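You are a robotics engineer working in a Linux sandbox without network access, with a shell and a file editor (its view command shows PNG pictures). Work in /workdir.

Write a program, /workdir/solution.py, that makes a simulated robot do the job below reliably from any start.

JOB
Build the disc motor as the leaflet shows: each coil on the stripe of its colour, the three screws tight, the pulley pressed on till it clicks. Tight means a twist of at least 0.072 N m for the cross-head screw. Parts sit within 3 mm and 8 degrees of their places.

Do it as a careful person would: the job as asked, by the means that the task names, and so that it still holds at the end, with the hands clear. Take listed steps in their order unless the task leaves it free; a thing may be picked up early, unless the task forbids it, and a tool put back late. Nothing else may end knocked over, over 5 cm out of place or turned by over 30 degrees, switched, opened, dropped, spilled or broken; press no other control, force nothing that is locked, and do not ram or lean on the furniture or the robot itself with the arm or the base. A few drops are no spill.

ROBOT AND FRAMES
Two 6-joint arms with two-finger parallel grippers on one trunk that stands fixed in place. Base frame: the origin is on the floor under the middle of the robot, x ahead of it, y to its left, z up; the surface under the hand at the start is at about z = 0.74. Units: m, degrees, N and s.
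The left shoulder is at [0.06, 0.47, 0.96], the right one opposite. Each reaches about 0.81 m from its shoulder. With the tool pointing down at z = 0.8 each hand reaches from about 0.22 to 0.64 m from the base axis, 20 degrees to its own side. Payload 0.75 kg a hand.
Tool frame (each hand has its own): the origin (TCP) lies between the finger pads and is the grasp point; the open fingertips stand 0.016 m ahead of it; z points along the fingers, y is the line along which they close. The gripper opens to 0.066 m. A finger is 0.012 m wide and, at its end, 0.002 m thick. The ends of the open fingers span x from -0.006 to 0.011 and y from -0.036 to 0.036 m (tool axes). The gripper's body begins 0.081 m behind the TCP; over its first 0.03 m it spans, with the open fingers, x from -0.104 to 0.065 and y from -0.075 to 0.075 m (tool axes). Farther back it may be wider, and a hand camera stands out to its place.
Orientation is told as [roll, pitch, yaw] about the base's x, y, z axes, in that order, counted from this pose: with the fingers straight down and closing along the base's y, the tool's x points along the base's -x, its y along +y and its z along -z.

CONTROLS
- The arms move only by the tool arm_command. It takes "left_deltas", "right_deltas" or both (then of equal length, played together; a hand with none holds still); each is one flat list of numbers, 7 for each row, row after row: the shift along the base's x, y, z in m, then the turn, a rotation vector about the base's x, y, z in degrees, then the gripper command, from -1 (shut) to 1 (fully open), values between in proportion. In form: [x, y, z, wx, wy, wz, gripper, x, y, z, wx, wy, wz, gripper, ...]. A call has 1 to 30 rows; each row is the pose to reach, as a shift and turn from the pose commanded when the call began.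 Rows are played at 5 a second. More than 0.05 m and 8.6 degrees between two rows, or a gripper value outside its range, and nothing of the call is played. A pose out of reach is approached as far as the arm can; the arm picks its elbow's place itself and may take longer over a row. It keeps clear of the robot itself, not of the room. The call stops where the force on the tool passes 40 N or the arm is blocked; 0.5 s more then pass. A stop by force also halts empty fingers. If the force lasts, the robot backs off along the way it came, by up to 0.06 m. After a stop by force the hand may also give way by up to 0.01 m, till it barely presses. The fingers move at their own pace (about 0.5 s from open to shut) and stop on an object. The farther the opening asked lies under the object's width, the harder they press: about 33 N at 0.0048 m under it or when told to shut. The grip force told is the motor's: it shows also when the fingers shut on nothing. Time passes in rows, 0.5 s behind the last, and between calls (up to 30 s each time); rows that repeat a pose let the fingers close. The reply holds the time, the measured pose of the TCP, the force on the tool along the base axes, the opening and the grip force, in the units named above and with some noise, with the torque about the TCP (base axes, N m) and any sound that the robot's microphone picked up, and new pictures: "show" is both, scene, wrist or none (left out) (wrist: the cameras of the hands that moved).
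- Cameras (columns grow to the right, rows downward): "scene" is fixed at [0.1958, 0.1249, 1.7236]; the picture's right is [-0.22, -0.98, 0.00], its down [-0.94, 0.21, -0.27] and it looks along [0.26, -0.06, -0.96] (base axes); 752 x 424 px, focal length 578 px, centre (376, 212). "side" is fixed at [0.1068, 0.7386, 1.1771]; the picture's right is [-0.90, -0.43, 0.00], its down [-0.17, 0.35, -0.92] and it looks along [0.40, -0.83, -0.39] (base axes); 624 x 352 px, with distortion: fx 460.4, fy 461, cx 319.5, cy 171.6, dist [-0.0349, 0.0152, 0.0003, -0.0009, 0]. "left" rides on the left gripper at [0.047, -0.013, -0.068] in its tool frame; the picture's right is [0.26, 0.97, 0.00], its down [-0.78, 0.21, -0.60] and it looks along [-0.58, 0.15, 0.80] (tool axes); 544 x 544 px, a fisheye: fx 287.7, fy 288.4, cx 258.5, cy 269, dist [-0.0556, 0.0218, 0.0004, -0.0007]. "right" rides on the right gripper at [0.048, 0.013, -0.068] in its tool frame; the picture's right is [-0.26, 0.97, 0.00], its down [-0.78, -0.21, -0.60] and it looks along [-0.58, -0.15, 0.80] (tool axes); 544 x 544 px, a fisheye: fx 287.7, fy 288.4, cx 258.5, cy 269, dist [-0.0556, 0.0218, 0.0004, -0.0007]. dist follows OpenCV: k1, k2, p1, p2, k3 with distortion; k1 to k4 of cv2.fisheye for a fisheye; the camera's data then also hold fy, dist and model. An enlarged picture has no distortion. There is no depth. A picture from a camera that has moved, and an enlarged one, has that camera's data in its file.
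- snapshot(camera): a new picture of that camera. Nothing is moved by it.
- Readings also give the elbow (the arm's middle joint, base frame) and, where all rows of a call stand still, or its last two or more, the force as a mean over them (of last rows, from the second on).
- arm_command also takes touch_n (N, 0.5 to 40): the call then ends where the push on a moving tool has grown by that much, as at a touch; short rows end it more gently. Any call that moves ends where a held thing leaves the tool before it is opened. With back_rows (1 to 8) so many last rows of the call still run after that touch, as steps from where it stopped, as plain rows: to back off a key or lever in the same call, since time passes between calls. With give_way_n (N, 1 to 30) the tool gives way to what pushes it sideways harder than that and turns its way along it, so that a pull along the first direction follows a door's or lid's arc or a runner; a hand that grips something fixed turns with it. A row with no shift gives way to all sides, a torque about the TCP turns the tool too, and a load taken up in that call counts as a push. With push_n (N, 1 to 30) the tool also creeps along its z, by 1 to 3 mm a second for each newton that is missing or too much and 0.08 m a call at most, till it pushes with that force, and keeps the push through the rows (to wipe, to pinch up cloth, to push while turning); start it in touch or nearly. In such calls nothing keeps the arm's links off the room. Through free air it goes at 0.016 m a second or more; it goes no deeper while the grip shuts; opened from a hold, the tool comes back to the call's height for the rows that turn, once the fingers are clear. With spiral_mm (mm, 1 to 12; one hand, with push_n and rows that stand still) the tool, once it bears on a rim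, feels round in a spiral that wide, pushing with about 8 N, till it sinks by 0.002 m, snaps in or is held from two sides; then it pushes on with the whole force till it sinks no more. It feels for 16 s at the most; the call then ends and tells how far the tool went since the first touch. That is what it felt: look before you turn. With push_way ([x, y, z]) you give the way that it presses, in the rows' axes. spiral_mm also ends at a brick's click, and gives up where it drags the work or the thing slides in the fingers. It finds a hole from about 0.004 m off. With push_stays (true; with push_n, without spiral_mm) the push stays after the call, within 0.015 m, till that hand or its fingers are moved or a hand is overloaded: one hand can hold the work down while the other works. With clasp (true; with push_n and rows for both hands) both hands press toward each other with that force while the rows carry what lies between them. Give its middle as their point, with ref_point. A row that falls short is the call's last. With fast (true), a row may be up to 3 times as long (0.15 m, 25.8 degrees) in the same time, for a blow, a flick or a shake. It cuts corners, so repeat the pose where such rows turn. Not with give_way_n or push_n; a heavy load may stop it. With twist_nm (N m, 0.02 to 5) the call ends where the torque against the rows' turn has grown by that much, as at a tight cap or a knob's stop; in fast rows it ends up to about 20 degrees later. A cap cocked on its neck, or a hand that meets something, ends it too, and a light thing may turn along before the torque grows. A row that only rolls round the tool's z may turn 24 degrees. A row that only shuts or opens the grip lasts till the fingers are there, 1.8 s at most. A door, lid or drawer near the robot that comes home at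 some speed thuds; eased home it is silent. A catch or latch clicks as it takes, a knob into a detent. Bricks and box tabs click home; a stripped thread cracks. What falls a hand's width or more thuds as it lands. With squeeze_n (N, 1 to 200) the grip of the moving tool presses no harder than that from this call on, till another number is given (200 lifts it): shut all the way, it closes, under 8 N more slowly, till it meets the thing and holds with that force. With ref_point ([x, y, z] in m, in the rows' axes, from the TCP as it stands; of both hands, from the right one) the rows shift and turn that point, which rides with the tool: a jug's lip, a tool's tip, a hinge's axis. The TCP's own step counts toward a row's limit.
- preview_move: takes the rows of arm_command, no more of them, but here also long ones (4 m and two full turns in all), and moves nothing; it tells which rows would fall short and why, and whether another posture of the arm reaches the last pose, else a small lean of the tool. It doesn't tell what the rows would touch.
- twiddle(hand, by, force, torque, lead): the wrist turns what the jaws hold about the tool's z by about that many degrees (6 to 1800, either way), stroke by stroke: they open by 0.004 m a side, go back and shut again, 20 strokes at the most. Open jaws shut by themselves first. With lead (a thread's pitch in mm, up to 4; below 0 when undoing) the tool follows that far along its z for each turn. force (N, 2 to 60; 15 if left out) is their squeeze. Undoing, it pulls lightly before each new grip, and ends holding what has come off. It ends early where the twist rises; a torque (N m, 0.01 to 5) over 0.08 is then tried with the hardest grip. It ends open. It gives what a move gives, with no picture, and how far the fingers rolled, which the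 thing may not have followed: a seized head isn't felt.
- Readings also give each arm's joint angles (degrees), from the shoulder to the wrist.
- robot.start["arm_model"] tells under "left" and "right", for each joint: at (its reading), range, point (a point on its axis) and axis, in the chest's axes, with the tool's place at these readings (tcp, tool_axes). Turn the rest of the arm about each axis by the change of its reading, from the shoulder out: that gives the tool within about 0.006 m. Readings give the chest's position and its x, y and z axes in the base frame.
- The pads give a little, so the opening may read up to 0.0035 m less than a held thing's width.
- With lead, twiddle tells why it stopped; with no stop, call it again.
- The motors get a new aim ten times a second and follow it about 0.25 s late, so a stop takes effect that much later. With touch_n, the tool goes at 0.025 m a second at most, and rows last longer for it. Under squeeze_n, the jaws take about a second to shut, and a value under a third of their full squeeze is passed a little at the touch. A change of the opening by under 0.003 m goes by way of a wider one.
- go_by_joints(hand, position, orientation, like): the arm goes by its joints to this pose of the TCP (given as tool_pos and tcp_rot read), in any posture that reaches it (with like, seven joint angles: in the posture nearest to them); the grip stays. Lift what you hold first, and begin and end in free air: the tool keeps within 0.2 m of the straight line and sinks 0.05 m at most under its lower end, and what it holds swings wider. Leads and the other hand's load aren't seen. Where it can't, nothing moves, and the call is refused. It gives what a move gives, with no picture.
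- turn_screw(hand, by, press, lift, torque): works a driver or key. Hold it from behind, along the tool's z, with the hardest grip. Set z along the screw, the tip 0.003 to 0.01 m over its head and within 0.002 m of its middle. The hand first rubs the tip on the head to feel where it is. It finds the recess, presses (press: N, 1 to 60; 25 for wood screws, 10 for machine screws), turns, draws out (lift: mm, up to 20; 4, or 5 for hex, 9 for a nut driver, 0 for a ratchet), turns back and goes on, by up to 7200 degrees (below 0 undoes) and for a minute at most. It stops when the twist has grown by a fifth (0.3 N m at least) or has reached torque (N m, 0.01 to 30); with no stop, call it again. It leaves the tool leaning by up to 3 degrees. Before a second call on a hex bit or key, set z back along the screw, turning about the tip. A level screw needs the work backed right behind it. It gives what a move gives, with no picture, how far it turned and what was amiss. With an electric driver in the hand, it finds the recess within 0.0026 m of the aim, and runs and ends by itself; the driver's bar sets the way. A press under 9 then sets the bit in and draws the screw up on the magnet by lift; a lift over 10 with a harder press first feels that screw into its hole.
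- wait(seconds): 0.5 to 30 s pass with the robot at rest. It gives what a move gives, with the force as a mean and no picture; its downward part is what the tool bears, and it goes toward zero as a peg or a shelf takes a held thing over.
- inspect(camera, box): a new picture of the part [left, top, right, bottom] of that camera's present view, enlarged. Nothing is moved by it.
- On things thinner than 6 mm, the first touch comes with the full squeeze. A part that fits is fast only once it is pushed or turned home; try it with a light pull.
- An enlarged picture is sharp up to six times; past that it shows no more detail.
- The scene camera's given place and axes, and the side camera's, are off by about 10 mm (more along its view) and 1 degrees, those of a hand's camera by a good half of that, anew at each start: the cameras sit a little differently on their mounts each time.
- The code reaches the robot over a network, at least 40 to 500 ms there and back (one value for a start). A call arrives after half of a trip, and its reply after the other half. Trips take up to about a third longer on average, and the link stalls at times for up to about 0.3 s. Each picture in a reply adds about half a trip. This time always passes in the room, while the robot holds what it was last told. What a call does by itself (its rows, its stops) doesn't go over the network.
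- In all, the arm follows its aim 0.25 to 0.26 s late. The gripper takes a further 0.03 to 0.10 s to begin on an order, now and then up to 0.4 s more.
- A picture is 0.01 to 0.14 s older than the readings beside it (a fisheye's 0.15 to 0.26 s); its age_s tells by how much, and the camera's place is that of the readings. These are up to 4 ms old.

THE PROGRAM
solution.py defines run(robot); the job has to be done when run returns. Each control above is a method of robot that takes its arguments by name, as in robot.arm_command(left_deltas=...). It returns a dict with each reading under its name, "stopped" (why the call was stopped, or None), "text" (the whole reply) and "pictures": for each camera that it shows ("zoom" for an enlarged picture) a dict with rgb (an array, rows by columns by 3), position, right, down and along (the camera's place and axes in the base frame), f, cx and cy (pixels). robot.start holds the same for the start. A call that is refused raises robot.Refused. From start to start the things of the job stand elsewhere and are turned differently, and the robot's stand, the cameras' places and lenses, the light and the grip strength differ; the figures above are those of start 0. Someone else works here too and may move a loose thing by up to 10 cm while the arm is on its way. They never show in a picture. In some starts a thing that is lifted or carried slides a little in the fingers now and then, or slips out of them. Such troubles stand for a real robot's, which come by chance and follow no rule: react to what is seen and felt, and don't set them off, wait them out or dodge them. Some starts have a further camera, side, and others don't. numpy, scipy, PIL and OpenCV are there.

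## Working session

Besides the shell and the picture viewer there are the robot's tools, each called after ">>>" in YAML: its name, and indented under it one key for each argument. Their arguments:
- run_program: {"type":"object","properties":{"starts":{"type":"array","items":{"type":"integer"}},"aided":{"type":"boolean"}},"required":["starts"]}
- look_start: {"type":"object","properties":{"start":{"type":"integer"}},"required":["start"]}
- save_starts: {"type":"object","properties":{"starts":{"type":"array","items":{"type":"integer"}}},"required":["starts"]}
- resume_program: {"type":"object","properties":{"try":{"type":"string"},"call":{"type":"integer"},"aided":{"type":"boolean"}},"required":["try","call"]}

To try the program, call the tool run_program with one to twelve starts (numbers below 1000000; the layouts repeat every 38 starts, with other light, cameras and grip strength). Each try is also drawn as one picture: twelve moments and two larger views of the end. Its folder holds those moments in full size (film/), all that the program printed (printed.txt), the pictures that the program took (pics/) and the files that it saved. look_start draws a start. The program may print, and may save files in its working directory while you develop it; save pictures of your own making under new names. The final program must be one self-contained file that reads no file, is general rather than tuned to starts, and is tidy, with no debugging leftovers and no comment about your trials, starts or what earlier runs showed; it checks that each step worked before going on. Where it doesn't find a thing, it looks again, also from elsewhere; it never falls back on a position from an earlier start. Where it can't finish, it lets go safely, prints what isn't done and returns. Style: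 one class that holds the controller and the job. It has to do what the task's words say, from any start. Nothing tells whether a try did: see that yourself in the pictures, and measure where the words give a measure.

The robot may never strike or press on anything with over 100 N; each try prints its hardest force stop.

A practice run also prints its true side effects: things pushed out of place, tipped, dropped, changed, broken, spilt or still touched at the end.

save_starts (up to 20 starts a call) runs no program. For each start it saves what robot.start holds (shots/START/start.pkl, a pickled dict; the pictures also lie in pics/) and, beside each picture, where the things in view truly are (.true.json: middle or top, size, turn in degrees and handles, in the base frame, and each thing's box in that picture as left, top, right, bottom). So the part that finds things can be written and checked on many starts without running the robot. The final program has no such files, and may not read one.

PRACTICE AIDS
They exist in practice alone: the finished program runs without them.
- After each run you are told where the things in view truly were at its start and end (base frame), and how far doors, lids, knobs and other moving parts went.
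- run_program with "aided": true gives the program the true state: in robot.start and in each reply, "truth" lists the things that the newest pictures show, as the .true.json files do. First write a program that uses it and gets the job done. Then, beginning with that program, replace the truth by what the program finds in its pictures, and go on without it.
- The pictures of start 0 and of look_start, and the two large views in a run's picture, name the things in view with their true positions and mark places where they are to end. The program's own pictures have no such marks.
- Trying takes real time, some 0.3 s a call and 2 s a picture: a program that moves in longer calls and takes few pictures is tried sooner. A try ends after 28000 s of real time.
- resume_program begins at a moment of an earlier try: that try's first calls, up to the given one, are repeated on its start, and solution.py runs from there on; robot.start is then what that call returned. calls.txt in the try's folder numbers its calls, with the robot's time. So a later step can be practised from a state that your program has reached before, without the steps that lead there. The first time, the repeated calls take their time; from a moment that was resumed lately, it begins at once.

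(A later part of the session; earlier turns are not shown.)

```bash
cd /workdir && cat src/a_geom* src/b_view* src/c_arm*
```

```text
"""Builds the disc motor of the leaflet with two soft-jointed arms and the cameras on their hands.

Lengths are in mm, angles in degrees (those of joints in radians); poses are 4 x 4 matrices.
"""
import math
from itertools import product
from types import SimpleNamespace as Record

import cv2
import numpy as np
from scipy.optimize import least_squares
from scipy.spatial import ConvexHull, cKDTree
from scipy.spatial.transform import Rotation

# ---------------------------------------------------------------------------------------------------- geometry

X, Y, UP = np.eye(3)


def unit(v):
    v = np.asarray(v, float)
    return v / np.maximum(np.linalg.norm(v, axis=-1, keepdims=True), 1e-12)


def span(a, b):
    """The level distance between two points."""
    return math.hypot(a[0] - b[0], a[1] - b[1])


def turn(axis, degrees):
    return cv2.Rodrigues(unit(axis) * math.radians(degrees))[0]


def pose(rot=None, at=(0, 0, 0)):
    out = np.eye(4)
    if rot is not None:
        out[:3, :3] = rot
    out[:3, 3] = at
    return out


def spun(degrees, at=(0, 0, 0)):
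    return pose(turn(UP, degrees), at)


def inv(t):
    return pose(t[:3, :3].T, -t[:3, :3].T @ t[:3, 3])


def apply(t, points):
    return np.asarray(points, float) @ t[:3, :3].T + t[:3, 3]


def shifted(t, by):
    return pose(t[:3, :3], t[:3, 3] + by)


def nudge(t, d):
    """The pose shifted by d[:3] and turned about its own origin by the rotation vector d[3:] (radians)."""
    return pose(cv2.Rodrigues(np.array(d[3:], float))[0] @ t[:3, :3], t[:3, 3] + d[:3])


def offset(a, b):
    """The six numbers d for which nudge(b, d) is a."""
    return np.r_[a[:3, 3] - b[:3, 3], Rotation.from_matrix(a[:3, :3] @ b[:3, :3].T).as_rotvec()]


def angle(a, b):
    return math.degrees(math.acos(np.clip(unit(a) @ unit(b), -1, 1)))


def swing(a, b):
    """The least rotation that takes direction a to direction b."""
    axis = np.cross(unit(a), unit(b))
    return turn(axis if np.linalg.norm(axis) > 1e-9 else np.cross(a, (0.3, 0.8, 0.5)), angle(a, b))


def heading(v):
    return math.degrees(math.atan2(v[1], v[0]))


def polar(radius, degrees, z=0.0):
    return np.array([radius * math.cos(math.radians(degrees)), radius * math.sin(math.radians(degrees)), z])


def wrap(degrees, period=360.0):
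    return (degrees + period / 2) % period - period / 2


def ramp(x, lo, hi):
    return np.clip((x - lo) / (hi - lo), 0, 1)


def grid_of(x, y, z):
    return np.stack(np.broadcast_arrays(x[:, None], y[None], z), -1).astype(float)


def firmness(shift, degrees, axes=np.eye(3)):
    """Information matrix of a pose that is known to these spreads (one number, or one for each of the axes)."""
    both = np.kron(np.eye(2), axes)
    return both @ np.diag(np.r_[np.ones(3) / np.square(shift), np.ones(3) / np.square(np.radians(degrees))]) @ both.T


# ---------------------------------------------------------------------------------------------------- pictures

ANY, RED, YELLOW, BLUE, ORANGE, BRASS, DARK, WIRE, PLAIN, GREEN = range(10)


def make_view(picture, white):
    """A picture with its lens, the told place of its camera and the believed one. White is the board's colour."""
    u, _, vt = np.linalg.svd(np.c_[picture["right"], picture["down"], picture["along"]])
    told = pose(u @ vt, np.array(picture["position"]) * 1000)
    rgb = np.array(picture["rgb"], np.float32)
    return Record(rgb=cv2.GaussianBlur(rgb, (0, 0), 0.8), told=told, at=told, white=white, screens=np.zeros((0, 3, 3)),
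                  focal=np.array([picture["f"], picture.get("fy", picture["f"])], float),
                  centre=np.array([picture["cx"], picture["cy"]], float) - 0.5, size=np.array(rgb.shape[1::-1]),
                  fisheye=picture.get("model") == "fisheye", dist=np.r_[picture.get("dist", []), np.zeros(4)][:4])


def view_with(view, **changes):
    return Record(**{**vars(view), **changes})


def bend(view, r):
    k, square = view.dist, r * r
    return r * (1 + square * (k[0] + square * (k[1] + square * (k[2] + square * k[3])))) if view.fisheye else r


def project(view, points):
    c = (np.asarray(points, float) - view.at[:3, 3]) @ view.at[:3, :3]
    side = np.maximum(np.hypot(c[..., 0], c[..., 1]), 1e-9)
    r = np.arctan2(side, c[..., 2]) if view.fisheye else side / np.maximum(c[..., 2], 1e-3)
    return c[..., :2] * (bend(view, np.minimum(r, 1.8)) / side)[..., None] * view.focal + view.centre


def rays(view, pixels):
    q = (np.asarray(pixels, float) - view.centre) / view.focal
    r = seen = np.maximum(np.linalg.norm(q, axis=-1), 1e-9)
    for _ in range(5):
        r = r * seen / bend(view, r)
    theta = r if view.fisheye else np.arctan(r)
    return np.concatenate([q * (np.sin(theta) / seen)[..., None], np.cos(theta)[..., None]], -1) @ view.at[:3, :3].T


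def on_level(view, pixels, z):
    d = rays(view, pixels)
    return view.at[:3, 3] + d * ((z - view.at[2, 3]) / np.minimum(d[..., 2], -1e-3))[..., None]


def in_frame(view, pixels, margin=4):
    inside = np.all((pixels >= margin) & (pixels <= view.size - 1 - margin), axis=-1)
    if view.fisheye:
        inside &= np.linalg.norm(pixels - view.centre, axis=-1) < view.focal[0] - margin
    return inside


def sample(image, pixels):
    """The image's values at a two-dimensional array of pixels."""
    return cv2.remap(image, np.asarray(pixels, np.float32), None, cv2.INTER_LINEAR, borderMode=cv2.BORDER_REPLICATE)


def suits(rgb, paint):
    """How well colours (1 is the board's grey) suit a paint, from 0 to 1."""
    r, g, b = rgb[..., 0], rgb[..., 1], rgb[..., 2]
    top = np.maximum(np.maximum(r, g), b) + 0.05
    if paint == RED:
        return ramp((r - g) / top, 0.2, 0.42) * ramp((g - b) / top, 0.22, 0.1)
    if paint == YELLOW:
        return ramp((g - b) / top, 0.15, 0.4) * ramp(g / (r + 0.02), 0.62, 0.72) * ramp(r / (g + 0.02), 0.8, 0.95)
    if paint == BLUE:
        return ramp((b - g) / top, 0.12, 0.3) * ramp((b - r) / top, 0.2, 0.4)
    if paint == ORANGE:
        return ramp((r - g) / top, 0.22, 0.36) * ramp((g - b) / top, 0.12, 0.22)
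    if paint == BRASS:
        return ramp((g - b) / top, 0.15, 0.35)
    if paint == DARK:
        return ramp(top, 0.95, 0.65) * ramp((g - r) / top, 0.45, 0.25)
    if paint == WIRE:
        return ramp((g - b) / top, 0.05, 0.2) * ramp((r - g) / top, 0.05, 0.22)
    if paint == PLAIN:
        return ramp((top - np.minimum(np.minimum(r, g), b)) / top, 0.42, 0.25)
    if paint == GREEN:
        return ramp((g - r) / top, 0.3, 0.5) * ramp((b - r) / top, 0.2, 0.4) * ramp((b - g) / top, 0.25, 0.1)
    return np.ones_like(r)


# ---------------------------------------------------------------------------------------------------- shapes


def ring(radius, z, n=32, at=(0, 0), half=(99, 99)):
    """Points on a level circle, cut off by a rectangle of the given half sizes."""
    a = np.arange(n) * 2 * np.pi / n
    way = np.c_[np.cos(a), np.sin(a)]
    reach = np.minimum(radius, (np.array(half) / np.maximum(abs(way), 1e-9)).min(1))
    return np.c_[at[:2] + reach[:, None] * way, np.full(n, float(z))]


def oblong(x0, x1, y0, y1, z):
    return np.array([[x0, y0, z], [x1, y0, z], [x1, y1, z], [x0, y1, z]], float)


def surface(faces=(), paint=ANY):
    """A shape: painted triangles, and edges with the normals and paints of the faces on their two sides."""
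    faces = np.reshape(faces, (-1, 3, 3))
    faces = faces[np.linalg.norm(np.cross(faces[:, 1] - faces[:, 0], faces[:, 2] - faces[:, 0]), axis=1) > 1e-6]
    return Record(faces=faces, paint=np.full(len(faces), paint), ends=np.zeros((0, 2, 3)), normals=np.zeros((0, 2, 3)),
                  sides=np.zeros((0, 2), int), sharp=np.zeros(0, bool))


def edges(a, b, normals, sides, sharp):
    keep, out = np.linalg.norm(a - b, axis=1) > 1e-6, surface()
    out.ends, out.normals = np.stack([a, b], 1)[keep], np.stack(normals, 1)[keep]
    out.sides, out.sharp = np.tile(sides, (keep.sum(), 1)), np.broadcast_to(sharp, keep.shape)[keep]
    return out


def joined(*shapes):
    return Record(**{key: np.concatenate([getattr(s, key) for s in shapes]) for key in vars(shapes[0])})


def placed(shape, t):
    return Record(**{**vars(shape), "faces": apply(t, shape.faces), "ends": apply(t, shape.ends),
                     "normals": shape.normals @ t[:3, :3].T})


def loft(rings, paints, quiet=()):
    """Rings run anticlockwise, from the underside round the outside to the top; quiet ones show only in outline."""
    v = np.array(rings, float)
    w = np.roll(v, -1, axis=1)
    normal = unit(np.cross(w[1:] - v[:-1], v[1:] - w[:-1]))
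    paints, pieces = np.broadcast_to(paints, len(v) - 1), []
    for k, paint in enumerate(paints):
        pieces.append(surface([np.stack([v[k], w[k], w[k + 1]], 1), np.stack([v[k], w[k + 1], v[k + 1]], 1)], paint))
        before = np.roll(normal[k], 1, axis=0)
        crease = (before * normal[k]).sum(1)
        if crease.min() < 0.99999:
            pieces.append(edges(v[k], v[k + 1], (before, normal[k]), (paint, paint), crease < 0.5))
    for k in range(len(v)):
        lo, hi = max(k - 1, 0), min(k, len(v) - 2)
        pieces.append(edges(v[k], w[k], (normal[hi], normal[lo]), (paints[hi], paints[lo]), k not in quiet))
    return joined(*pieces)


def lathe(profile, paints, n=32, at=(0, 0), quiet=(0,)):
    return loft([ring(r, z, n, at) for r, z in profile], paints, quiet)


def block(x0, x1, y0, y1, z0, z1, paint=ANY):
    x, y = (x0 + x1) / 2, (y0 + y1) / 2
    return loft([oblong(x, x, y, y, z0), oblong(x0, x1, y0, y1, z0), oblong(x0, x1, y0, y1, z1), oblong(x, x, y, y, z1)],
                paint)


def mark(v, paint, around):
    """A flat four-cornered mark on a surface that faces up."""
    up = np.tile(UP, (4, 1))
    return joined(surface([v[[0, 1, 2]], v[[0, 2, 3]]], paint), edges(v, np.roll(v, -1, 0), (up, up), (paint, around), True))


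def outline(shape, eye, step):
    """Points about a step apart on the edges that an eye may see, as edge numbers and shares of their length."""
    sight = unit(eye - shape.ends.mean(1))
    facing = np.einsum("ikj,ij->ik", shape.normals, sight)
    used = np.flatnonzero((facing[:, 0] * facing[:, 1] < 0) | (shape.sharp & (facing.min(1) > 0.08)))
    length = np.linalg.norm(np.cross(shape.ends[used, 1] - shape.ends[used, 0], sight[used]), axis=1)
    run = np.r_[0, np.cumsum(length)]
    marks = np.arange(step / 2, run[-1], step)
    k = np.searchsorted(run, marks) - 1
    return used[k], (marks - run[k]) / length[k]


def cast(faces, eye, ways):
    """For each ray from the eye, the distance to the first face that it meets, and that face's number."""
    a, b, c = (faces[:, k] - eye for k in range(3))
    normal = np.cross(b - a, c - a)
    level = (a * normal).sum(1)
    front = np.flatnonzero(level < 0)
    a, b, c, normal, level = a[front], b[front], c[front], normal[front], level[front]
    inside = np.ones((len(ways), len(front)), bool)
    for p, q in ((a, b), (b, c), (c, a)):
        inside &= ways.astype(np.float32) @ unit(np.cross(p, q)).T.astype(np.float32) <= 1e-7
    i, j = np.nonzero(inside)
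    reach = level[j] / np.minimum((ways[i] * normal[j]).sum(1), -1e-12)
    order = np.argsort(-reach)
    far, hit = np.full(len(ways), np.inf), np.zeros(len(ways), int)
    far[i[order]], hit[i[order]] = reach[order], front[j[order]]
    return far, hit


def unhidden(faces, eye, points):
    far = np.linalg.norm(points - eye, axis=1)
    return cast(faces, eye, (points - eye) / far[:, None])[0] > far - 0.6


# ---------------------------------------------------------------------------------------------------- fitting


def trace(shape, at, view, search, count):
    """Points on the edges of a shape as a view should show them, each with the steps in colour found across it."""
    eye = apply(inv(at), view.at[:3, 3])
    edge, share = outline(shape, eye, 0.5)
    along = shape.ends[edge, 1] - shape.ends[edge, 0]
    local = shape.ends[edge, 0] + share[:, None] * along
    pixels = project(view, apply(at, local))
    keep = np.flatnonzero(in_frame(view, pixels))
    keep = keep[np.linspace(0, len(keep) - 1, min(len(keep), int(1.6 * count))).astype(int)]
    keep = keep[unhidden(np.r_[shape.faces, apply(inv(at), view.screens)], eye, local[keep])]
    if len(keep) < 8:
        return None
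    edge, local, pixels = edge[keep], local[keep], pixels[keep]
    along = unit(project(view, apply(at, local + 0.05 * unit(along[keep]))) - pixels)
    across = np.c_[along[:, 1], -along[:, 0]]
    steps = np.arange(-search - 4, search + 5)
    grid = pixels[:, None] + steps[None, :, None] * across[:, None]
    profile = sum(sample(view.rgb, grid + k * along[:, None]) for k in (-1.5, 0, 1.5)) / 3
    slope = (profile[:, 2:] - profile[:, :-2]) / np.sqrt((profile[:, 1:-1].mean(2, keepdims=True) + 25) / 125)
    grey = slope.mean(2)
    step = np.sqrt(grey ** 2 + 2 * ((slope - grey[..., None]) ** 2).mean(2))
    left, mid, right = step[:, 2:-4], step[:, 3:-3], step[:, 4:-2]
    peak = (mid >= left) & (mid > right)
    found = steps[4:-4] + np.where(peak, 0.5 * (left - right) / np.minimum(left - 2 * mid + right, -1e-6), 0)
    strength = np.where(peak, mid ** 2 / (mid ** 2 + 64), 0)
    sides = np.where(np.einsum("ikj,ij->ik", shape.normals[edge], eye - local) > 0, shape.sides[edge], ANY)
    odds = np.ones_like(strength)
    for k, part in enumerate((profile[:, 7:-1], profile[:, 1:-7])):
        for paint in set(sides[:, k]) - {ANY}:
            odds[sides[:, k] == paint] *= suits(part[sides[:, k] == paint] / view.white, paint)
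    return Record(view=view, edge=edge, share=share[keep], local=local, pixels=pixels, across=across, found=found,
                  search=search, strength=strength * (0.15 + 0.85 * odds))


def pulls(traced, at, spread):
    """How strongly each step in colour draws its point when the shape is at this pose, and how far off it is."""
    moved = ((project(traced.view, apply(at, traced.local)) - traced.pixels) * traced.across).sum(1)
    miss = traced.found - moved[:, None]
    return traced.strength * np.exp(-0.5 * (miss / spread) ** 2), miss


def slopes(traced, at):
    points = apply(at, traced.local)
    moved = project(traced.view, points + 0.01 * np.r_[np.zeros((1, 3)), np.eye(3)][:, None])
    d = ((moved[1:] - moved[0]) * traced.across).sum(2).T * 100
    return np.c_[d, np.cross(points - at[:3, 3], d)]


def fit(shape, guess, views, firm, searches, count=200, prior=None):
    """The pose at which a shape's edges lie on those in the views, held by a prior. Searches tells, pass by pass,
    how many mm from the guess they are looked for."""
    at, prior = guess, guess if prior is None else prior
    for search in searches:
        traces = [trace(shape, at, view, int(np.clip(search * view.focal[0] / np.linalg.norm(at[:3, 3] - view.at[:3, 3]), 3, 60)),
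                        count) for view in views]
        traces = [t for t in traces if t]
        if not traces:
            return Record(at=guess, score=0.0, count=0, info=np.zeros((6, 6)))
        rates = [slopes(t, at) for t in traces]
        for share in np.geomspace(1 / 2, 1 / 7, 6):
            info, push = np.zeros((6, 6)), np.zeros(6)
            for traced, rate in zip(traces, rates):
                spread = max(0.8, traced.search * share)
                pull, miss = pulls(traced, at, spread)
                total = pull.sum(1)
                weighted = rate.T / (total + 0.15) * min(1.0, 120 / len(total)) / spread ** 2
                info += weighted * total @ rate
                push += weighted @ (pull * miss).sum(1)
            at = nudge(at, np.linalg.solve(info + firm, push + firm @ offset(prior, at)))
    support = np.concatenate([pulls(t, at, max(1.0, t.search / 7))[0].max(1) for t in traces])
    return Record(at=at, score=support.mean(), count=len(support), info=info)


def likeness(shape, at, view):
    """How well the colours in a view suit a shape's paints inside its outline, and stop there."""
    pixels = project(view, apply(at, shape.faces[:, 0]))
    middle, half = (pixels.max(0) + pixels.min(0)) / 2, np.ptp(pixels, axis=0) * 0.6
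    pixels = middle + half * grid_of(np.linspace(-1, 1, 20), np.linspace(-1, 1, 20), 0)[..., :2]
    rgb, ways = sample(view.rgb, pixels).reshape(-1, 3) / view.white, rays(view, pixels).reshape(-1, 3)
    far, hit = cast(apply(at, shape.faces), view.at[:3, 3], ways)
    seen = cast(view.screens, view.at[:3, 3], ways)[0] >= np.minimum(far, np.linalg.norm(at[:3, 3] - view.at[:3, 3]))
    good, count = 0.0, 10.0
    for paint in set(shape.paint) - {ANY}:
        inside, suited = seen & np.isfinite(far) & (shape.paint[hit] == paint), suits(rgb, paint)
        good += suited[inside].sum()
        count += inside.sum() + suited[seen & np.isinf(far)].sum() * (paint not in (PLAIN, DARK))
    return good / count


def best_fit(shape, guesses, views, firm, searches, count=200, merit=None):
    """Fits many guesses roughly, and fewer and fewer of them more finely. Firm may be a function of the guess, and merit
    gives a fit its score where the edges alone shouldn't."""
    tries = [Record(prior=guess, at=guess, firm=firm(guess) if callable(firm) else firm) for guess in guesses]
    for search in searches:
        rough = count if search == searches[-1] else count // 2
        for one in tries:
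            vars(one).update(vars(fit(shape, one.at, views, one.firm, (search,), rough, one.prior)))
            one.score = merit(one) if merit and views else one.score
        tries = sorted(tries, key=lambda one: -one.score)[:max(2, len(tries) // 2)]
    return tries[0]
# ---------------------------------------------------------------------------------------------------- arms

JOINT_AXES = np.eye(3)[[2, 1, 1, 0, 1, 0]]  # azimuth, shoulder, elbow, forearm roll, wrist pitch, wrist roll
FLANGE = np.array([[0.0, 0, 1], [0, 1, 0], [-1, 0, 0]])
FINGERS_DOWN = np.diag([-1.0, 1, -1])
# Spreads of what the readings don't tell: the zero of each joint, the arm's foot and the camera's mount.
DOUBT = np.r_[np.radians([0.3, 0.6, 0.6, 2, 2, 2]), 25, 25, 8, np.radians([1.2, 1.2, 4]), 7, 7, 7, np.radians([0.7] * 3)]
TIP = np.array([3.0, 0, 16])  # the middle of the fingertips in the tool's frame
OPEN = 66.0


def make_arm(hand, start):
    model = start["arm_model"][hand]
    shoulder, elbow, wrist = (np.array(model["point"][k]) * 1000 for k in (1, 3, 5))
    links = np.linalg.norm([elbow - shoulder, wrist - elbow, np.array(model["tcp"]) * 1000 - wrist], axis=1)
    read = read_pose(start, hand)
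    return Record(hand=hand, shoulder=shoulder + np.array(start["chest position"]) * 1000, links=links,
                  errors=np.zeros(len(DOUBT)), sightings=[], camera=inv(read) @ make_view(start["pictures"][hand], 1).told,
                  white=np.full(3, 110.0), read=read, aim=None, sag=np.zeros(6), opening=OPEN,
                  gap=OPEN, held=None, hold=None, width=0.0)


def read_pose(reply, hand):
    rot = Rotation.from_euler("xyz", reply[hand + "_tcp_rot"], degrees=True).as_matrix()
    return pose(rot @ FINGERS_DOWN, np.array(reply[hand + "_tool_pos"]) * 1000)


def frames(arm, q):
    """The tool's pose as it would be read, and a point and the direction of each joint's axis."""
    rot, at, points, axes = np.eye(3), arm.shoulder, [], []
    for turned, axis, link in zip(q, JOINT_AXES, (0, arm.links[0], arm.links[1], 0, 0, arm.links[2])):
        points.append(at)
        axes.append(rot @ axis)
        rot = rot @ cv2.Rodrigues(axis * turned)[0]
        at = at + rot[:, 0] * link
    return pose(rot @ FLANGE, at), np.array(points), np.array(axes)


def joints(arm, tool):
    a, b, c = arm.links
    w = tool[:3, 3] - c * tool[:3, 2] - arm.shoulder
    d = min(np.linalg.norm(w), a + b - 1e-3)
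    azimuth = math.atan2(w[1], w[0])
    lift = -math.atan2(w[2], math.hypot(w[0], w[1])) - math.acos(max(-1, min(1, (a * a + d * d - b * b) / (2 * a * d))))
    elbow = math.acos(max(-1, min(1, (d * d - a * a - b * b) / (2 * a * b))))
    ca, sa, ce, se = math.cos(azimuth), math.sin(azimuth), math.cos(lift + elbow), math.sin(lift + elbow)
    m = np.array([[ca * ce, sa * ce, -se], [-sa, ca, 0], [ca * se, sa * se, ce]]) @ tool[:3, :3] @ FLANGE.T
    return np.array([azimuth, lift, elbow, math.atan2(m[1, 0], -m[2, 0]), math.acos(max(-1, min(1, m[0, 0]))),
                     math.atan2(m[0, 1], m[0, 2])])


def footing(arm, errors):
    return nudge(pose(None, arm.shoulder), errors[6:12]) @ pose(None, -arm.shoulder)


def true_tool(arm, q, errors=None):
    """Where the tool is when the joints read q."""
    errors = arm.errors if errors is None else errors
    return footing(arm, errors) @ frames(arm, q + errors[:6])[0]


def true_camera(arm, errors=None):
    """The camera's pose in the tool's frame."""
    return nudge(arm.camera, (arm.errors if errors is None else errors)[12:])


def joints_for(arm, tool):
    """What the joints read when the tool truly is at this pose."""
    return joints(arm, inv(footing(arm, arm.errors)) @ tool) - arm.errors[:6]


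def tool_of(arm):
    return true_tool(arm, joints(arm, arm.read))


def aim_for(arm, q, way=0.0):
    """The pose to command for joint readings q: against gravity, and against friction in joints that move some way."""
    reach = span(frames(arm, q)[0][:3, 3], arm.shoulder)
    sag, friction = (0, -0.0023 * reach, -0.48, 0, 0, 0), (0.08, 0.2 + 0.0013 * reach, 0.42, 0.18, 0.26, 0.15)
    return frames(arm, q + arm.sag + np.radians(sag) + np.radians(friction) * way)[0]


def freedom(q):
    """By about how many degrees the joints are inside the range in which the arm moves well, clear of the trunk."""
    _, lift, elbow, roll, pitch, spin = np.degrees(q)
    ahead = 303 * (math.cos(q[1]) + math.cos(q[1] + q[2])) * math.cos(q[0])
    return min(-lift - 10, lift + 150, elbow - 14, 147 - elbow, 97 - abs(roll), pitch - 10, 117 - pitch, 167 - abs(spin),
               (ahead - 140) / 6)


def strain(q):
    """How awkward a posture is for fine work."""
    _, lift, elbow, roll, pitch, spin = np.degrees(q)
    return ((max(0, 60 - elbow) / 17) ** 2 + (max(0, 35 - pitch) / 12) ** 2 + (roll / 45) ** 2 + (spin / 150) ** 4
            + (max(0, lift + 16) / 5) ** 2)


def tool_axes(azimuth, tilt, spin=0.0):
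    """A tool that points down, leans its fingers by tilt towards the azimuth and is spun about its own axis."""
    return turn(UP, azimuth) @ turn(Y, -tilt) @ FINGERS_DOWN @ turn(UP, spin)


def calibrate(arm):
    """Finds the errors that best explain all sightings of the base and of the hand's own fingers."""
    def misses(scaled):
        errors = scaled * DOUBT
        camera = true_camera(arm, errors)
        return np.concatenate([scaled] + [
            s.weight @ offset((np.eye(4) if s.q is None else true_tool(arm, s.q, errors)) @ camera @ s.seen, s.truth)
            for s in arm.sightings])
    arm.errors = least_squares(misses, arm.errors / DOUBT, loss="soft_l1", f_scale=2.5, max_nfev=8).x * DOUBT


def register(arm, view):
    """Places a view of the hand's camera, and the fingers that hide parts of it, by the arm's present calibration."""
    view.tool = true_tool(arm, view.q)
    view.at, view.white = view.tool @ true_camera(arm) @ view.lens, arm.white
    view.screens = apply(view.tool, finger_shape(view.gap, whole=True).faces)
    return view


def sighting(view, found, truth, slack, q=None):
    """A fitted pose as the camera saw it, weighted by the fit's own spread and a slack on top of it."""
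    spread = np.linalg.inv(found.info + np.eye(6) * 1e-6) * 4 + np.linalg.inv(slack)
    return Record(q=q, seen=view.lens @ inv(view.at) @ found.at, truth=truth, weight=np.linalg.cholesky(np.linalg.inv(spread)).T)
```

```bash
cd /workdir && cat src/d_kit* src/e_room* src/e_set*
```

```text
# ---------------------------------------------------------------------------------------------------- the kit

TABLE, BOARD = 740.0, 749.0
POSTS, CORES = (0, 120, 240), (30, 90, 150, 210, 270, 330)


def finger_shape(gap, whole=False):
    """Both fingers in the tool's frame: their straight ends, or all that they may hide."""
    rings = [(-17.5, 17.3, 4.5, 21.7, -28), (-1.5, 8.5, 0.05, 1.8, 16.1), (3, 3, 1, 1, 16.1)]
    if whole:
        rings = [(-38, 30, 7, 33, -84), (-27, 33, 5, 32, -50)] + [(-20, 20, 3.5, 23.5, -28), (-2.3, 9.3, -0.4, 2.4, 16.7),
                                                                  (3, 3, 1, 1, 16.7)]
    return joined(*(loft([oblong(x0, x1, *sorted([side * (gap / 2 + y0), side * (gap / 2 + y1)]), z)
                          for x0, x1, y0, y1, z in rings], DARK, (0,)) for side in (-1, 1)))


def base_shape(stripes=(ANY,) * 6):
    pieces = [lathe([(75, 0), (74.7, 12), (16.2, 12), (15.2, 11), (15.2, 7), (6.9, 7), (6.9, 0)], PLAIN, 64, quiet=(0, 6))]
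    for way in POSTS:
        pieces.append(lathe([(7, 12), (7, 60), (4.75, 60), (4.75, 62.4), (4.15, 63), (2.7, 63), (2.7, 50)], PLAIN, 20,
                            polar(64, way), (2, 3, 6)))
    for way, paint in zip(CORES, stripes):
        core = loft([oblong(38 - h, 38 + h, -h, h, z) for h, z in ((3.7, 12), (3.7, 28), (2.5, 30.3), (0, 30.3))], ANY)
        pieces.append(placed(joined(core, mark(oblong(27, 72, -8, 8, 12.15), paint, PLAIN)), spun(way)))
    return joined(*pieces)


def coil_shape(paint):
    def flange(z, bevel=0.0):
        return ring(13.94 - bevel, z, 24, half=(13 - bevel, 11.93 - bevel))
    bore = [ring(9, z, 24, half=(4.13, 4.13)) for z in (9.28, -9.28)]
    rings = bore + [flange(-9.28, 0.4), flange(-8.88), flange(-8.1), ring(10, -8.1, 24), ring(10, 8.1, 24), flange(8.1),
                    flange(8.88), flange(9.28, 0.4)] + bore[:1]
    hole = oblong(-4.13, 4.13, -4.13, 4.13, 9.45)
    strip = joined(mark(oblong(-11.83, 11.83, -5.22, 5.22, 9.43), PLAIN, paint), surface([hole[[0, 1, 2]], hole[[0, 2, 3]]]))
    return joined(loft(rings, [paint] * 5 + [WIRE] + [paint] * 3 + [ANY], (0, 2, 3, 4, 5, 6, 7, 8, 9)), strip)


def bearing_shape():
    half = [(4.96, 4), (5.44, 4.5), (7.85, 4.5), (12.4, 4.5), (14.4, 4.5), (15, 3.9)]
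    paints = [ANY, ANY, DARK, ANY, ANY]
    return lathe(half[:1] + [(r, -z) for r, z in half] + half[::-1], [ANY] + paints + [ANY] + paints[::-1])


def sleeve_shape():
    half = [(5.12, 5.9), (5.75, 6.55), (8.6, 6.55), (9, 6.15)]
    return lathe(half[:1] + [(r, -z) for r, z in half] + half[::-1], BRASS, 24)


def pulley_shape():
    half = [(4, 8), (16, 8), (16, 5), (13.2, 1.2)]
    return lathe(half[:1] + [(r, -z) for r, z in half] + half[::-1], ORANGE)


HEAD = [(4.52, 5.8), (4.52, 8.2), (4.2, 9.25), (3.65, 9.85), (2.89, 9.85), (0, 7)]


def screw_shape():
    return lathe([(0, -10), (2, -10), (2.5, -9.5), (2.5, 5.8)] + HEAD, ANY, 24, quiet=(0, 2, 3, 5, 6, 9))


def head_shape():
    return lathe([(0, 5.8)] + HEAD, ANY, 24, quiet=(0, 2, 3, 6))


def rotor_shape():
    shaft = lathe([(0, -31), (3.2, -31), (4.2, -30), (4.2, -22), (8, -22), (8, -4), (50, -4), (50, 0), (10.7, 0),
                   (10.7, 11.4), (4.2, 11.4), (4.2, 34.4), (3.8, 34.9), (3.8, 52), (2.8, 53), (0, 53)],
                  [ANY] * 5 + [DARK] * 3 + [ANY] * 7, 40, quiet=(0, 15))
    return joined(shaft, *(lathe([(9.1, 0), (9.1, 1), (0, 1)], ANY, 16, polar(38.1, 45 * k)) for k in range(8)))


def lug_shape():
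    """One of the plate's arms, from the underside of its hole."""
    ways = np.r_[np.linspace(-131, 131, 20), 160, 200]
    hole, mouth, rim = (np.array([polar(radius, way) for way in ways]) for radius in (3, 3.41, 10.55))
    rim[-2:] = (-45, 7.97, 0), (-45, -7.97, 0)
    return loft([hole + 5.3 * UP, hole + 3.2 * UP, rim + 0.01 * UP, rim + 5.7 * UP, mouth + 5.7 * UP, hole + 5.3 * UP], PLAIN, (0, 5))


def plate_shape():
    hub = lathe([(10.5, 3), (10.5, 0), (21.9, 0), (21.9, 9.9), (15.8, 9.9), (15.2, 9.2), (15.2, 3), (10.5, 3)], PLAIN,
                quiet=(0, 5, 6))
    return joined(hub, *(placed(lug_shape(), spun(way, polar(64, way))) for way in POSTS))


def post_top_shape():
    """A post with the plate's arm on it."""
    return joined(lug_shape(), lathe([(7, -48), (7, 0)], PLAIN, 20, quiet=(0, 1)),
                  lathe([(4, 3), (2.77, 3), (2.77, -5)], ANY, 20, quiet=(0, 2)))


def driver_shape():
    """The screwdriver, tip down, from the middle of its length. Its blades lie along x and y."""
    way = ring(1, 0)
    squarish = way / (abs(way) ** 2.72).sum(1, keepdims=True) ** (1 / 2.72) * (1.05, 1, 1)
    shaft = [way * r + UP * z for r, z in ((0, -46.4), (1, -46.4), (3, -42.7), (3, -31.5), (3, -3.2))]
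    handle = [squarish * r + UP * z for r, z in ((11.6, -3.2), (13.1, -1.2), (12.2, 3.8), (12.2, 7.4), (13.5, 11), (15.3, 17),
                                                 (15.95, 25), (16, 39.3), (15.2, 42.3), (9.7, 45.9), (0, 47.9))]
    return loft(shaft + handle, [ANY, DARK, DARK, ANY] + [RED] * 4 + [DARK] * 4 + [RED] * 3, (0, 1, 2, 5, 6, 7, 9, 10, 11, 13, 14, 15))


BOARD_EDGES = (-170, 110, -285, 285)  # in the frame of the base


def board_shape():
    x0, x1, y0, y1 = BOARD_EDGES
    return loft([oblong(x0, x1, y0, y1, TABLE - BOARD), oblong(x0, x1, y0, y1, 0), oblong(0, 0, 0, 0, 0)], [ANY, PLAIN])


def fixtures_shape():
    """What stands on the board: the base's nest, and the pegs and holders of the parts and of the screwdriver."""
    pegs = [(*polar(82.6, way)[:2], 6.5, 10.7) for way in (60, -60, 150, -150)]
    pegs += [(-87.1, y, 4.5, 10.6) for y in (-16.6, 16.6)] + [(-130, 50, 3.8, 7.6), (-130, -10, 2.8, 7.6)]
    pegs += [(-125, y, 8, 8) for y in (-83, -115, -147)] + [(x, y, 3.6, 9.5) for x in (10, 65) for y in (136, 187.5, 239)]
    pegs += [(x, 115, r, z) for x in (-65, -125) for r, z in ((9, 7.5), (4, 14))] + [(25, -190, 14, 14), (25, -190, 9.5, 19)]
    pegs += [(-90, 214.5, 17, 16.5), (-115, -235, 14.2, 44.8)]
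    return joined(block(-95, -74, -11.5, 11.5, 0, 10), *(lathe([(r, 0), (r, z), (0, z)], ANY, 16, (x, y)) for x, y, r, z in pegs))


def leaflet_shape():
    """The leaflet on its stand, from the middle of its foot."""
    return loft([oblong(-3, 160, -214, 214, 0), oblong(-3, 160, -214, 214, 7), oblong(146, 160, -214, 214, 272),
                 oblong(150, 150, 0, 0, 272)], ANY)


def off_board(base, points):
    """How far points lie outside the board's outline; below zero, inside it."""
    x0, x1, y0, y1 = BOARD_EDGES
    p = apply(inv(base), points)
    return np.maximum(np.maximum(x0 - p[..., 0], p[..., 0] - x1), np.maximum(y0 - p[..., 1], p[..., 1] - y1))


def ground(base, points, margin=0.0):
    return np.where(off_board(base, points) < margin, BOARD, TABLE)


# ---------------------------------------------------------------------------------------------------- clearance


def hull(points):
    """A convex solid: its corners and the planes of its faces."""
    found = ConvexHull(points)
    return Record(corners=np.asarray(points, float)[found.vertices], planes=np.unique(found.equations.round(4), axis=0))


def dots(shape, step):
    """Points about a step apart on those faces of a shape that don't look down."""
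    a, b, c = shape.faces.transpose(1, 0, 2)
    normal = np.cross(b - a, c - a)
    area = np.linalg.norm(normal, axis=1) / 2 * (unit(normal)[:, 2] > -0.9)
    chance = np.random.default_rng(0)
    k = chance.choice(len(area), int(6 * area.sum() / step ** 2), p=area / area.sum())
    u, v = np.sort(chance.random((2, len(k), 1)), axis=0)
    points = np.r_[a, a[k] * u + b[k] * (v - u) + c[k] * (1 - v)]
    return points[np.unique(np.round(points / step), axis=0, return_index=True)[1]]


def box(x0, x1, y0, y1, z0, z1):
    return np.r_[oblong(x0, x1, y0, y1, z0), oblong(x0, x1, y0, y1, z1)]


FINGER_END = hull(np.r_[oblong(-1.5, 8.5, 0, 1.8, 16.1), oblong(-17.5, 17.3, 4.5, 21.7, -28)])
FINGER_ROOT = hull(np.r_[oblong(-17.5, 17.3, 4.5, 21.7, -28), oblong(-26, 31, 6, 31, -48), oblong(-38, 30, 8, 32, -84)])
BODY = [hull(box(*sizes)) for sizes in ((-36, 36, -76, 76, -200, -81), (30, 68, -32, 32, -105, -56),
                                        (-106, -30, -36, 36, -160, -92))]


def distance(solid, points):
    """About how far the nearest of the points is from a convex solid; below zero, inside it."""
    return (points @ solid.planes[:, :3].T + solid.planes[:, 3]).max(1).min(initial=99.0)


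def clearance(base, obstacles, tool, gap, load=None):
    """How near the fingertips, and how near the rest of the hand or its load, come to the obstacles or the ground."""
    near = apply(inv(tool), obstacles[np.abs(obstacles - tool[:3, 3]).max(1) < 200])
    folded = np.c_[near[:, 0], np.abs(near[:, 1]) - gap / 2, near[:, 2]]

    def above(corners):
        points = apply(tool, corners)
        return (points[:, 2] - ground(base, points, 1.0)).min()

    def finger(solid):
        corners = solid.corners + (0, gap / 2, 0)
        return min(distance(solid, folded), above(np.r_[corners, corners * (1, -1, 1)]))

    rest = [finger(FINGER_ROOT)] + [min(distance(s, near), above(s.corners)) for s in BODY + ([load] if load else [])]
    return finger(FINGER_END), min(rest)


def cheapest(options, extra, patience):
    """The option that costs least once an extra, which is slow to reckon, is added; the likeliest are tried first."""
    best = Record(cost=math.inf)
    for option in sorted(options, key=lambda option: option.cost)[:patience]:
        if option.cost >= best.cost:
            break
        cost = option.cost + extra(option)
        if cost < best.cost:
            best = Record(**{**vars(option), "cost": cost})
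    return best


# ---------------------------------------------------------------------------------------------------- the parts


FLIP = pose(turn(X, 180))


def make_grip(way, point, width, depth, cost=0.0):
    """The fingers close on a point of a part, along its y turned by way, and their tips reach that deep past it. A point
    under the part's middle is taken from below."""
    down = FINGERS_DOWN if point[2] > 0 else np.eye(3)
    return Record(at=pose(turn(UP, way) @ down, point), width=width, depth=depth, cost=cost)


def end_grips(height, width, *depths):
    return [make_grip(0, (0, 0, side * height), width, depth, k) for side in (1, -1) for k, depth in enumerate(depths)]


def holding(grip, pitch, slant=0):
    """The tool's pose in the part's frame, pitched about the line along which the fingers close. The part comes round
    from a slant of that line as they shut."""
    return grip.at @ pose(turn(X, slant) @ turn(Y, pitch)) @ pose(None, UP * grip.depth - TIP)


def make_kind(name, shape, paint, grips, **traits):
    """A kind of part. It fits its place again after a turn by period (0: by any angle) and, if it flips, upside down.
    It shows as a blob of some radius at one of some heights, in its homes or loose; it may lean, lie, and be spun in ways
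    that look different. Let go at a tilt of up to rights, it falls upright."""
    corners = shape.faces.reshape(-1, 3)
    usual = dict(period=0, flips=False, lies=False, lean=28, spins=(0,), heights=(9,), homes=(), sure=0.42, pitches=60, rights=33)
    return Record(name=name, shape=shape, paint=paint, grips=grips, dots=dots(shape, 2.5), foot=corners[:, 2].min(),
                  hull=hull(np.unique(corners.round(2), axis=0)), top=corners[:, 2].max(),
                  radius=np.linalg.norm(corners, axis=1).max(), **{**usual, **traits})


COIL_GRIPS = [make_grip(way, (0, 0, height), width, 8, cost) for height in (8.6, -8.6)
              for way, width, cost in ((0, 23.8, 0), (90, 26, 0.3), (50, 27.9, 1.5), (130, 27.9, 1.5))]
COILS = {paint: make_kind(name + " coil", coil_shape(paint), paint, COIL_GRIPS, period=180, lies=True, spins=(0, 45, 90, 135),
                          blob=13, heights=(12,)) for paint, name in ((RED, "red"), (YELLOW, "yellow"), (BLUE, "blue"))}
BEARING = make_kind("bearing", bearing_shape(), ANY, end_grips(2.5, 30, 2.5, 1), flips=True, lean=18, blob=15,
                    homes=[spun(0, (x, 115, 12)) for x in (-65, -125)], pitches=45)
SLEEVE = make_kind("sleeve", sleeve_shape(), BRASS, end_grips(1.5, 18, 3.5), flips=True, lies=True, blob=9)
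PULLEY = make_kind("pulley", pulley_shape(), ORANGE, end_grips(6.5, 32, 7), flips=True, lies=True, blob=16, heights=(13,))
SCREW = make_kind("screw", screw_shape(), ANY, [make_grip(0, (0, 0, 7.6), 9.2, 3), make_grip(0, (0, 0, 7.6), 9.2, 1.2, 1),
                                                make_grip(0, (0, 0, -6), 5, 3, 3)],
                  lies=True, lean=60, blob=6, heights=(4, 16), pitches=85, rights=3)
ROTOR = make_kind("rotor", rotor_shape(), DARK, [make_grip(0, (0, 0, 44), 7.6, 6)], lean=24, spins=(0, 22), blob=50,
                  heights=(31,), homes=[spun(0, (-90, 214.5, 38))], pitches=55, rights=3)
PLATE = make_kind("plate", plate_shape(), ANY, [make_grip(way, (38, 0, 2.7), 15.8, 4) for way in (0, 180)], period=120, lean=7,
                  spins=range(0, 120, 20), blob=30, heights=(7,), homes=[spun(0, (25, -190, 14))], sure=0.3, pitches=45, rights=8)
DRIVER = make_kind("screwdriver", driver_shape(), ANY, [make_grip(way, (0, 0, 28), width, 10, cost) for way, width, cost in
                                                       ((0, 32.2, 0), (90, 35.5, 1), (45, 36.5, 5), (135, 36.5, 5))],
                   period=180, lean=4, blob=17, heights=(90,), homes=[spun(9.5, (-115, -235, 48))], rights=3)
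POST_TOP = post_top_shape()
KIT = [DRIVER, ROTOR, PLATE, BEARING, BEARING, PULLEY, *COILS.values(), *COILS.values(), SLEEVE, SCREW, SCREW, SCREW]


def make_slot(name, kind, seat, entry, until, hover=12):
    """A part's place in the base's frame. The part enters it entry higher, is brought to hover over that, and may be let
    go until higher than its place."""
    return Record(name=name, kind=kind, seat=seat, entry=entry, until=until, hover=hover, thing=None, cross=None, bitten=False,
                  turned=0.0, fast=False)


HOLDER = make_slot("the screwdriver", DRIVER, DRIVER.homes[0], 43, 12)


def leaflet_steps(stripes):
    """The places of the parts, step by step."""
    return [[make_slot("the lower bearing", BEARING, spun(0, UP * 11.5), 5, 3)],
            [make_slot("the %s at %d degrees" % (COILS[paint].name, way), COILS[paint], spun(way + 90, polar(38, way, 21.3)), 18.3, 5)
             for way, paint in zip(CORES, stripes)],
            [make_slot("the rotor", ROTOR, spun(0, UP * 38.3), 9, 2)],
            [make_slot("the sleeve", SLEEVE, spun(0, UP * 56.2), 41.6, 12)],
            [make_slot("the plate", PLATE, spun(0, UP * 60), 3, 1, 33)],
            [make_slot("the screw at %d degrees" % way, SCREW, spun(way, polar(64, way, 60)), 15.9, 9) for way in POSTS],
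            [make_slot("the upper bearing", BEARING, spun(0, UP * 67.5), 28.3, 5)],
            [make_slot("the pulley", PULLEY, spun(0, UP * 83.5), 15.8, 3)]]


def right_way_up(kind, at, up=UP):
    return at @ FLIP if kind.flips and at[:3, 2] @ up < 0 else at


def turns(kind):
    return range(0, 360, kind.period or 15)


def lined_up(kind, seat, at):
    """Of the poses in which a part fits a seat, the one that is turned least from its present pose."""
    local = inv(seat) @ at
    yaw = heading(swing(local[:3, 2], UP) @ local[:3, 0])
    return seat @ spun(yaw - wrap(yaw, kind.period) if kind.period else yaw)


def resting(base, kind, rot, point):
    """The pose, with these axes and over this point, in which a part touches the board or the table."""
    corners = kind.hull.corners @ rot.T + (point[0], point[1], 0)
    return pose(rot, (point[0], point[1], (ground(base, corners) - corners[:, 2]).max()))


def flattened(at):
    """The nearest pose in which a part stands or lies flat."""
    axis = at[:3, 2]
    return pose(swing(axis, axis * (UP if abs(axis[2]) > 0.7 else (1, 1, 0))) @ at[:3, :3], at[:3, 3])


def settled(base, kind, at):
    """The pose that a part falls into when it is let go on the ground."""
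    return resting(base, kind, flattened(right_way_up(kind, at))[:3, :3], at[:3, 3])


def misfit(kind, at, seat):
    """How high a part is over its seat, how far beside it, and by how many degrees it is turned from it."""
    d = offset(at, lined_up(kind, seat, at))
    return d[2], math.hypot(d[0], d[1]), math.degrees(np.linalg.norm(d[3:]))
```

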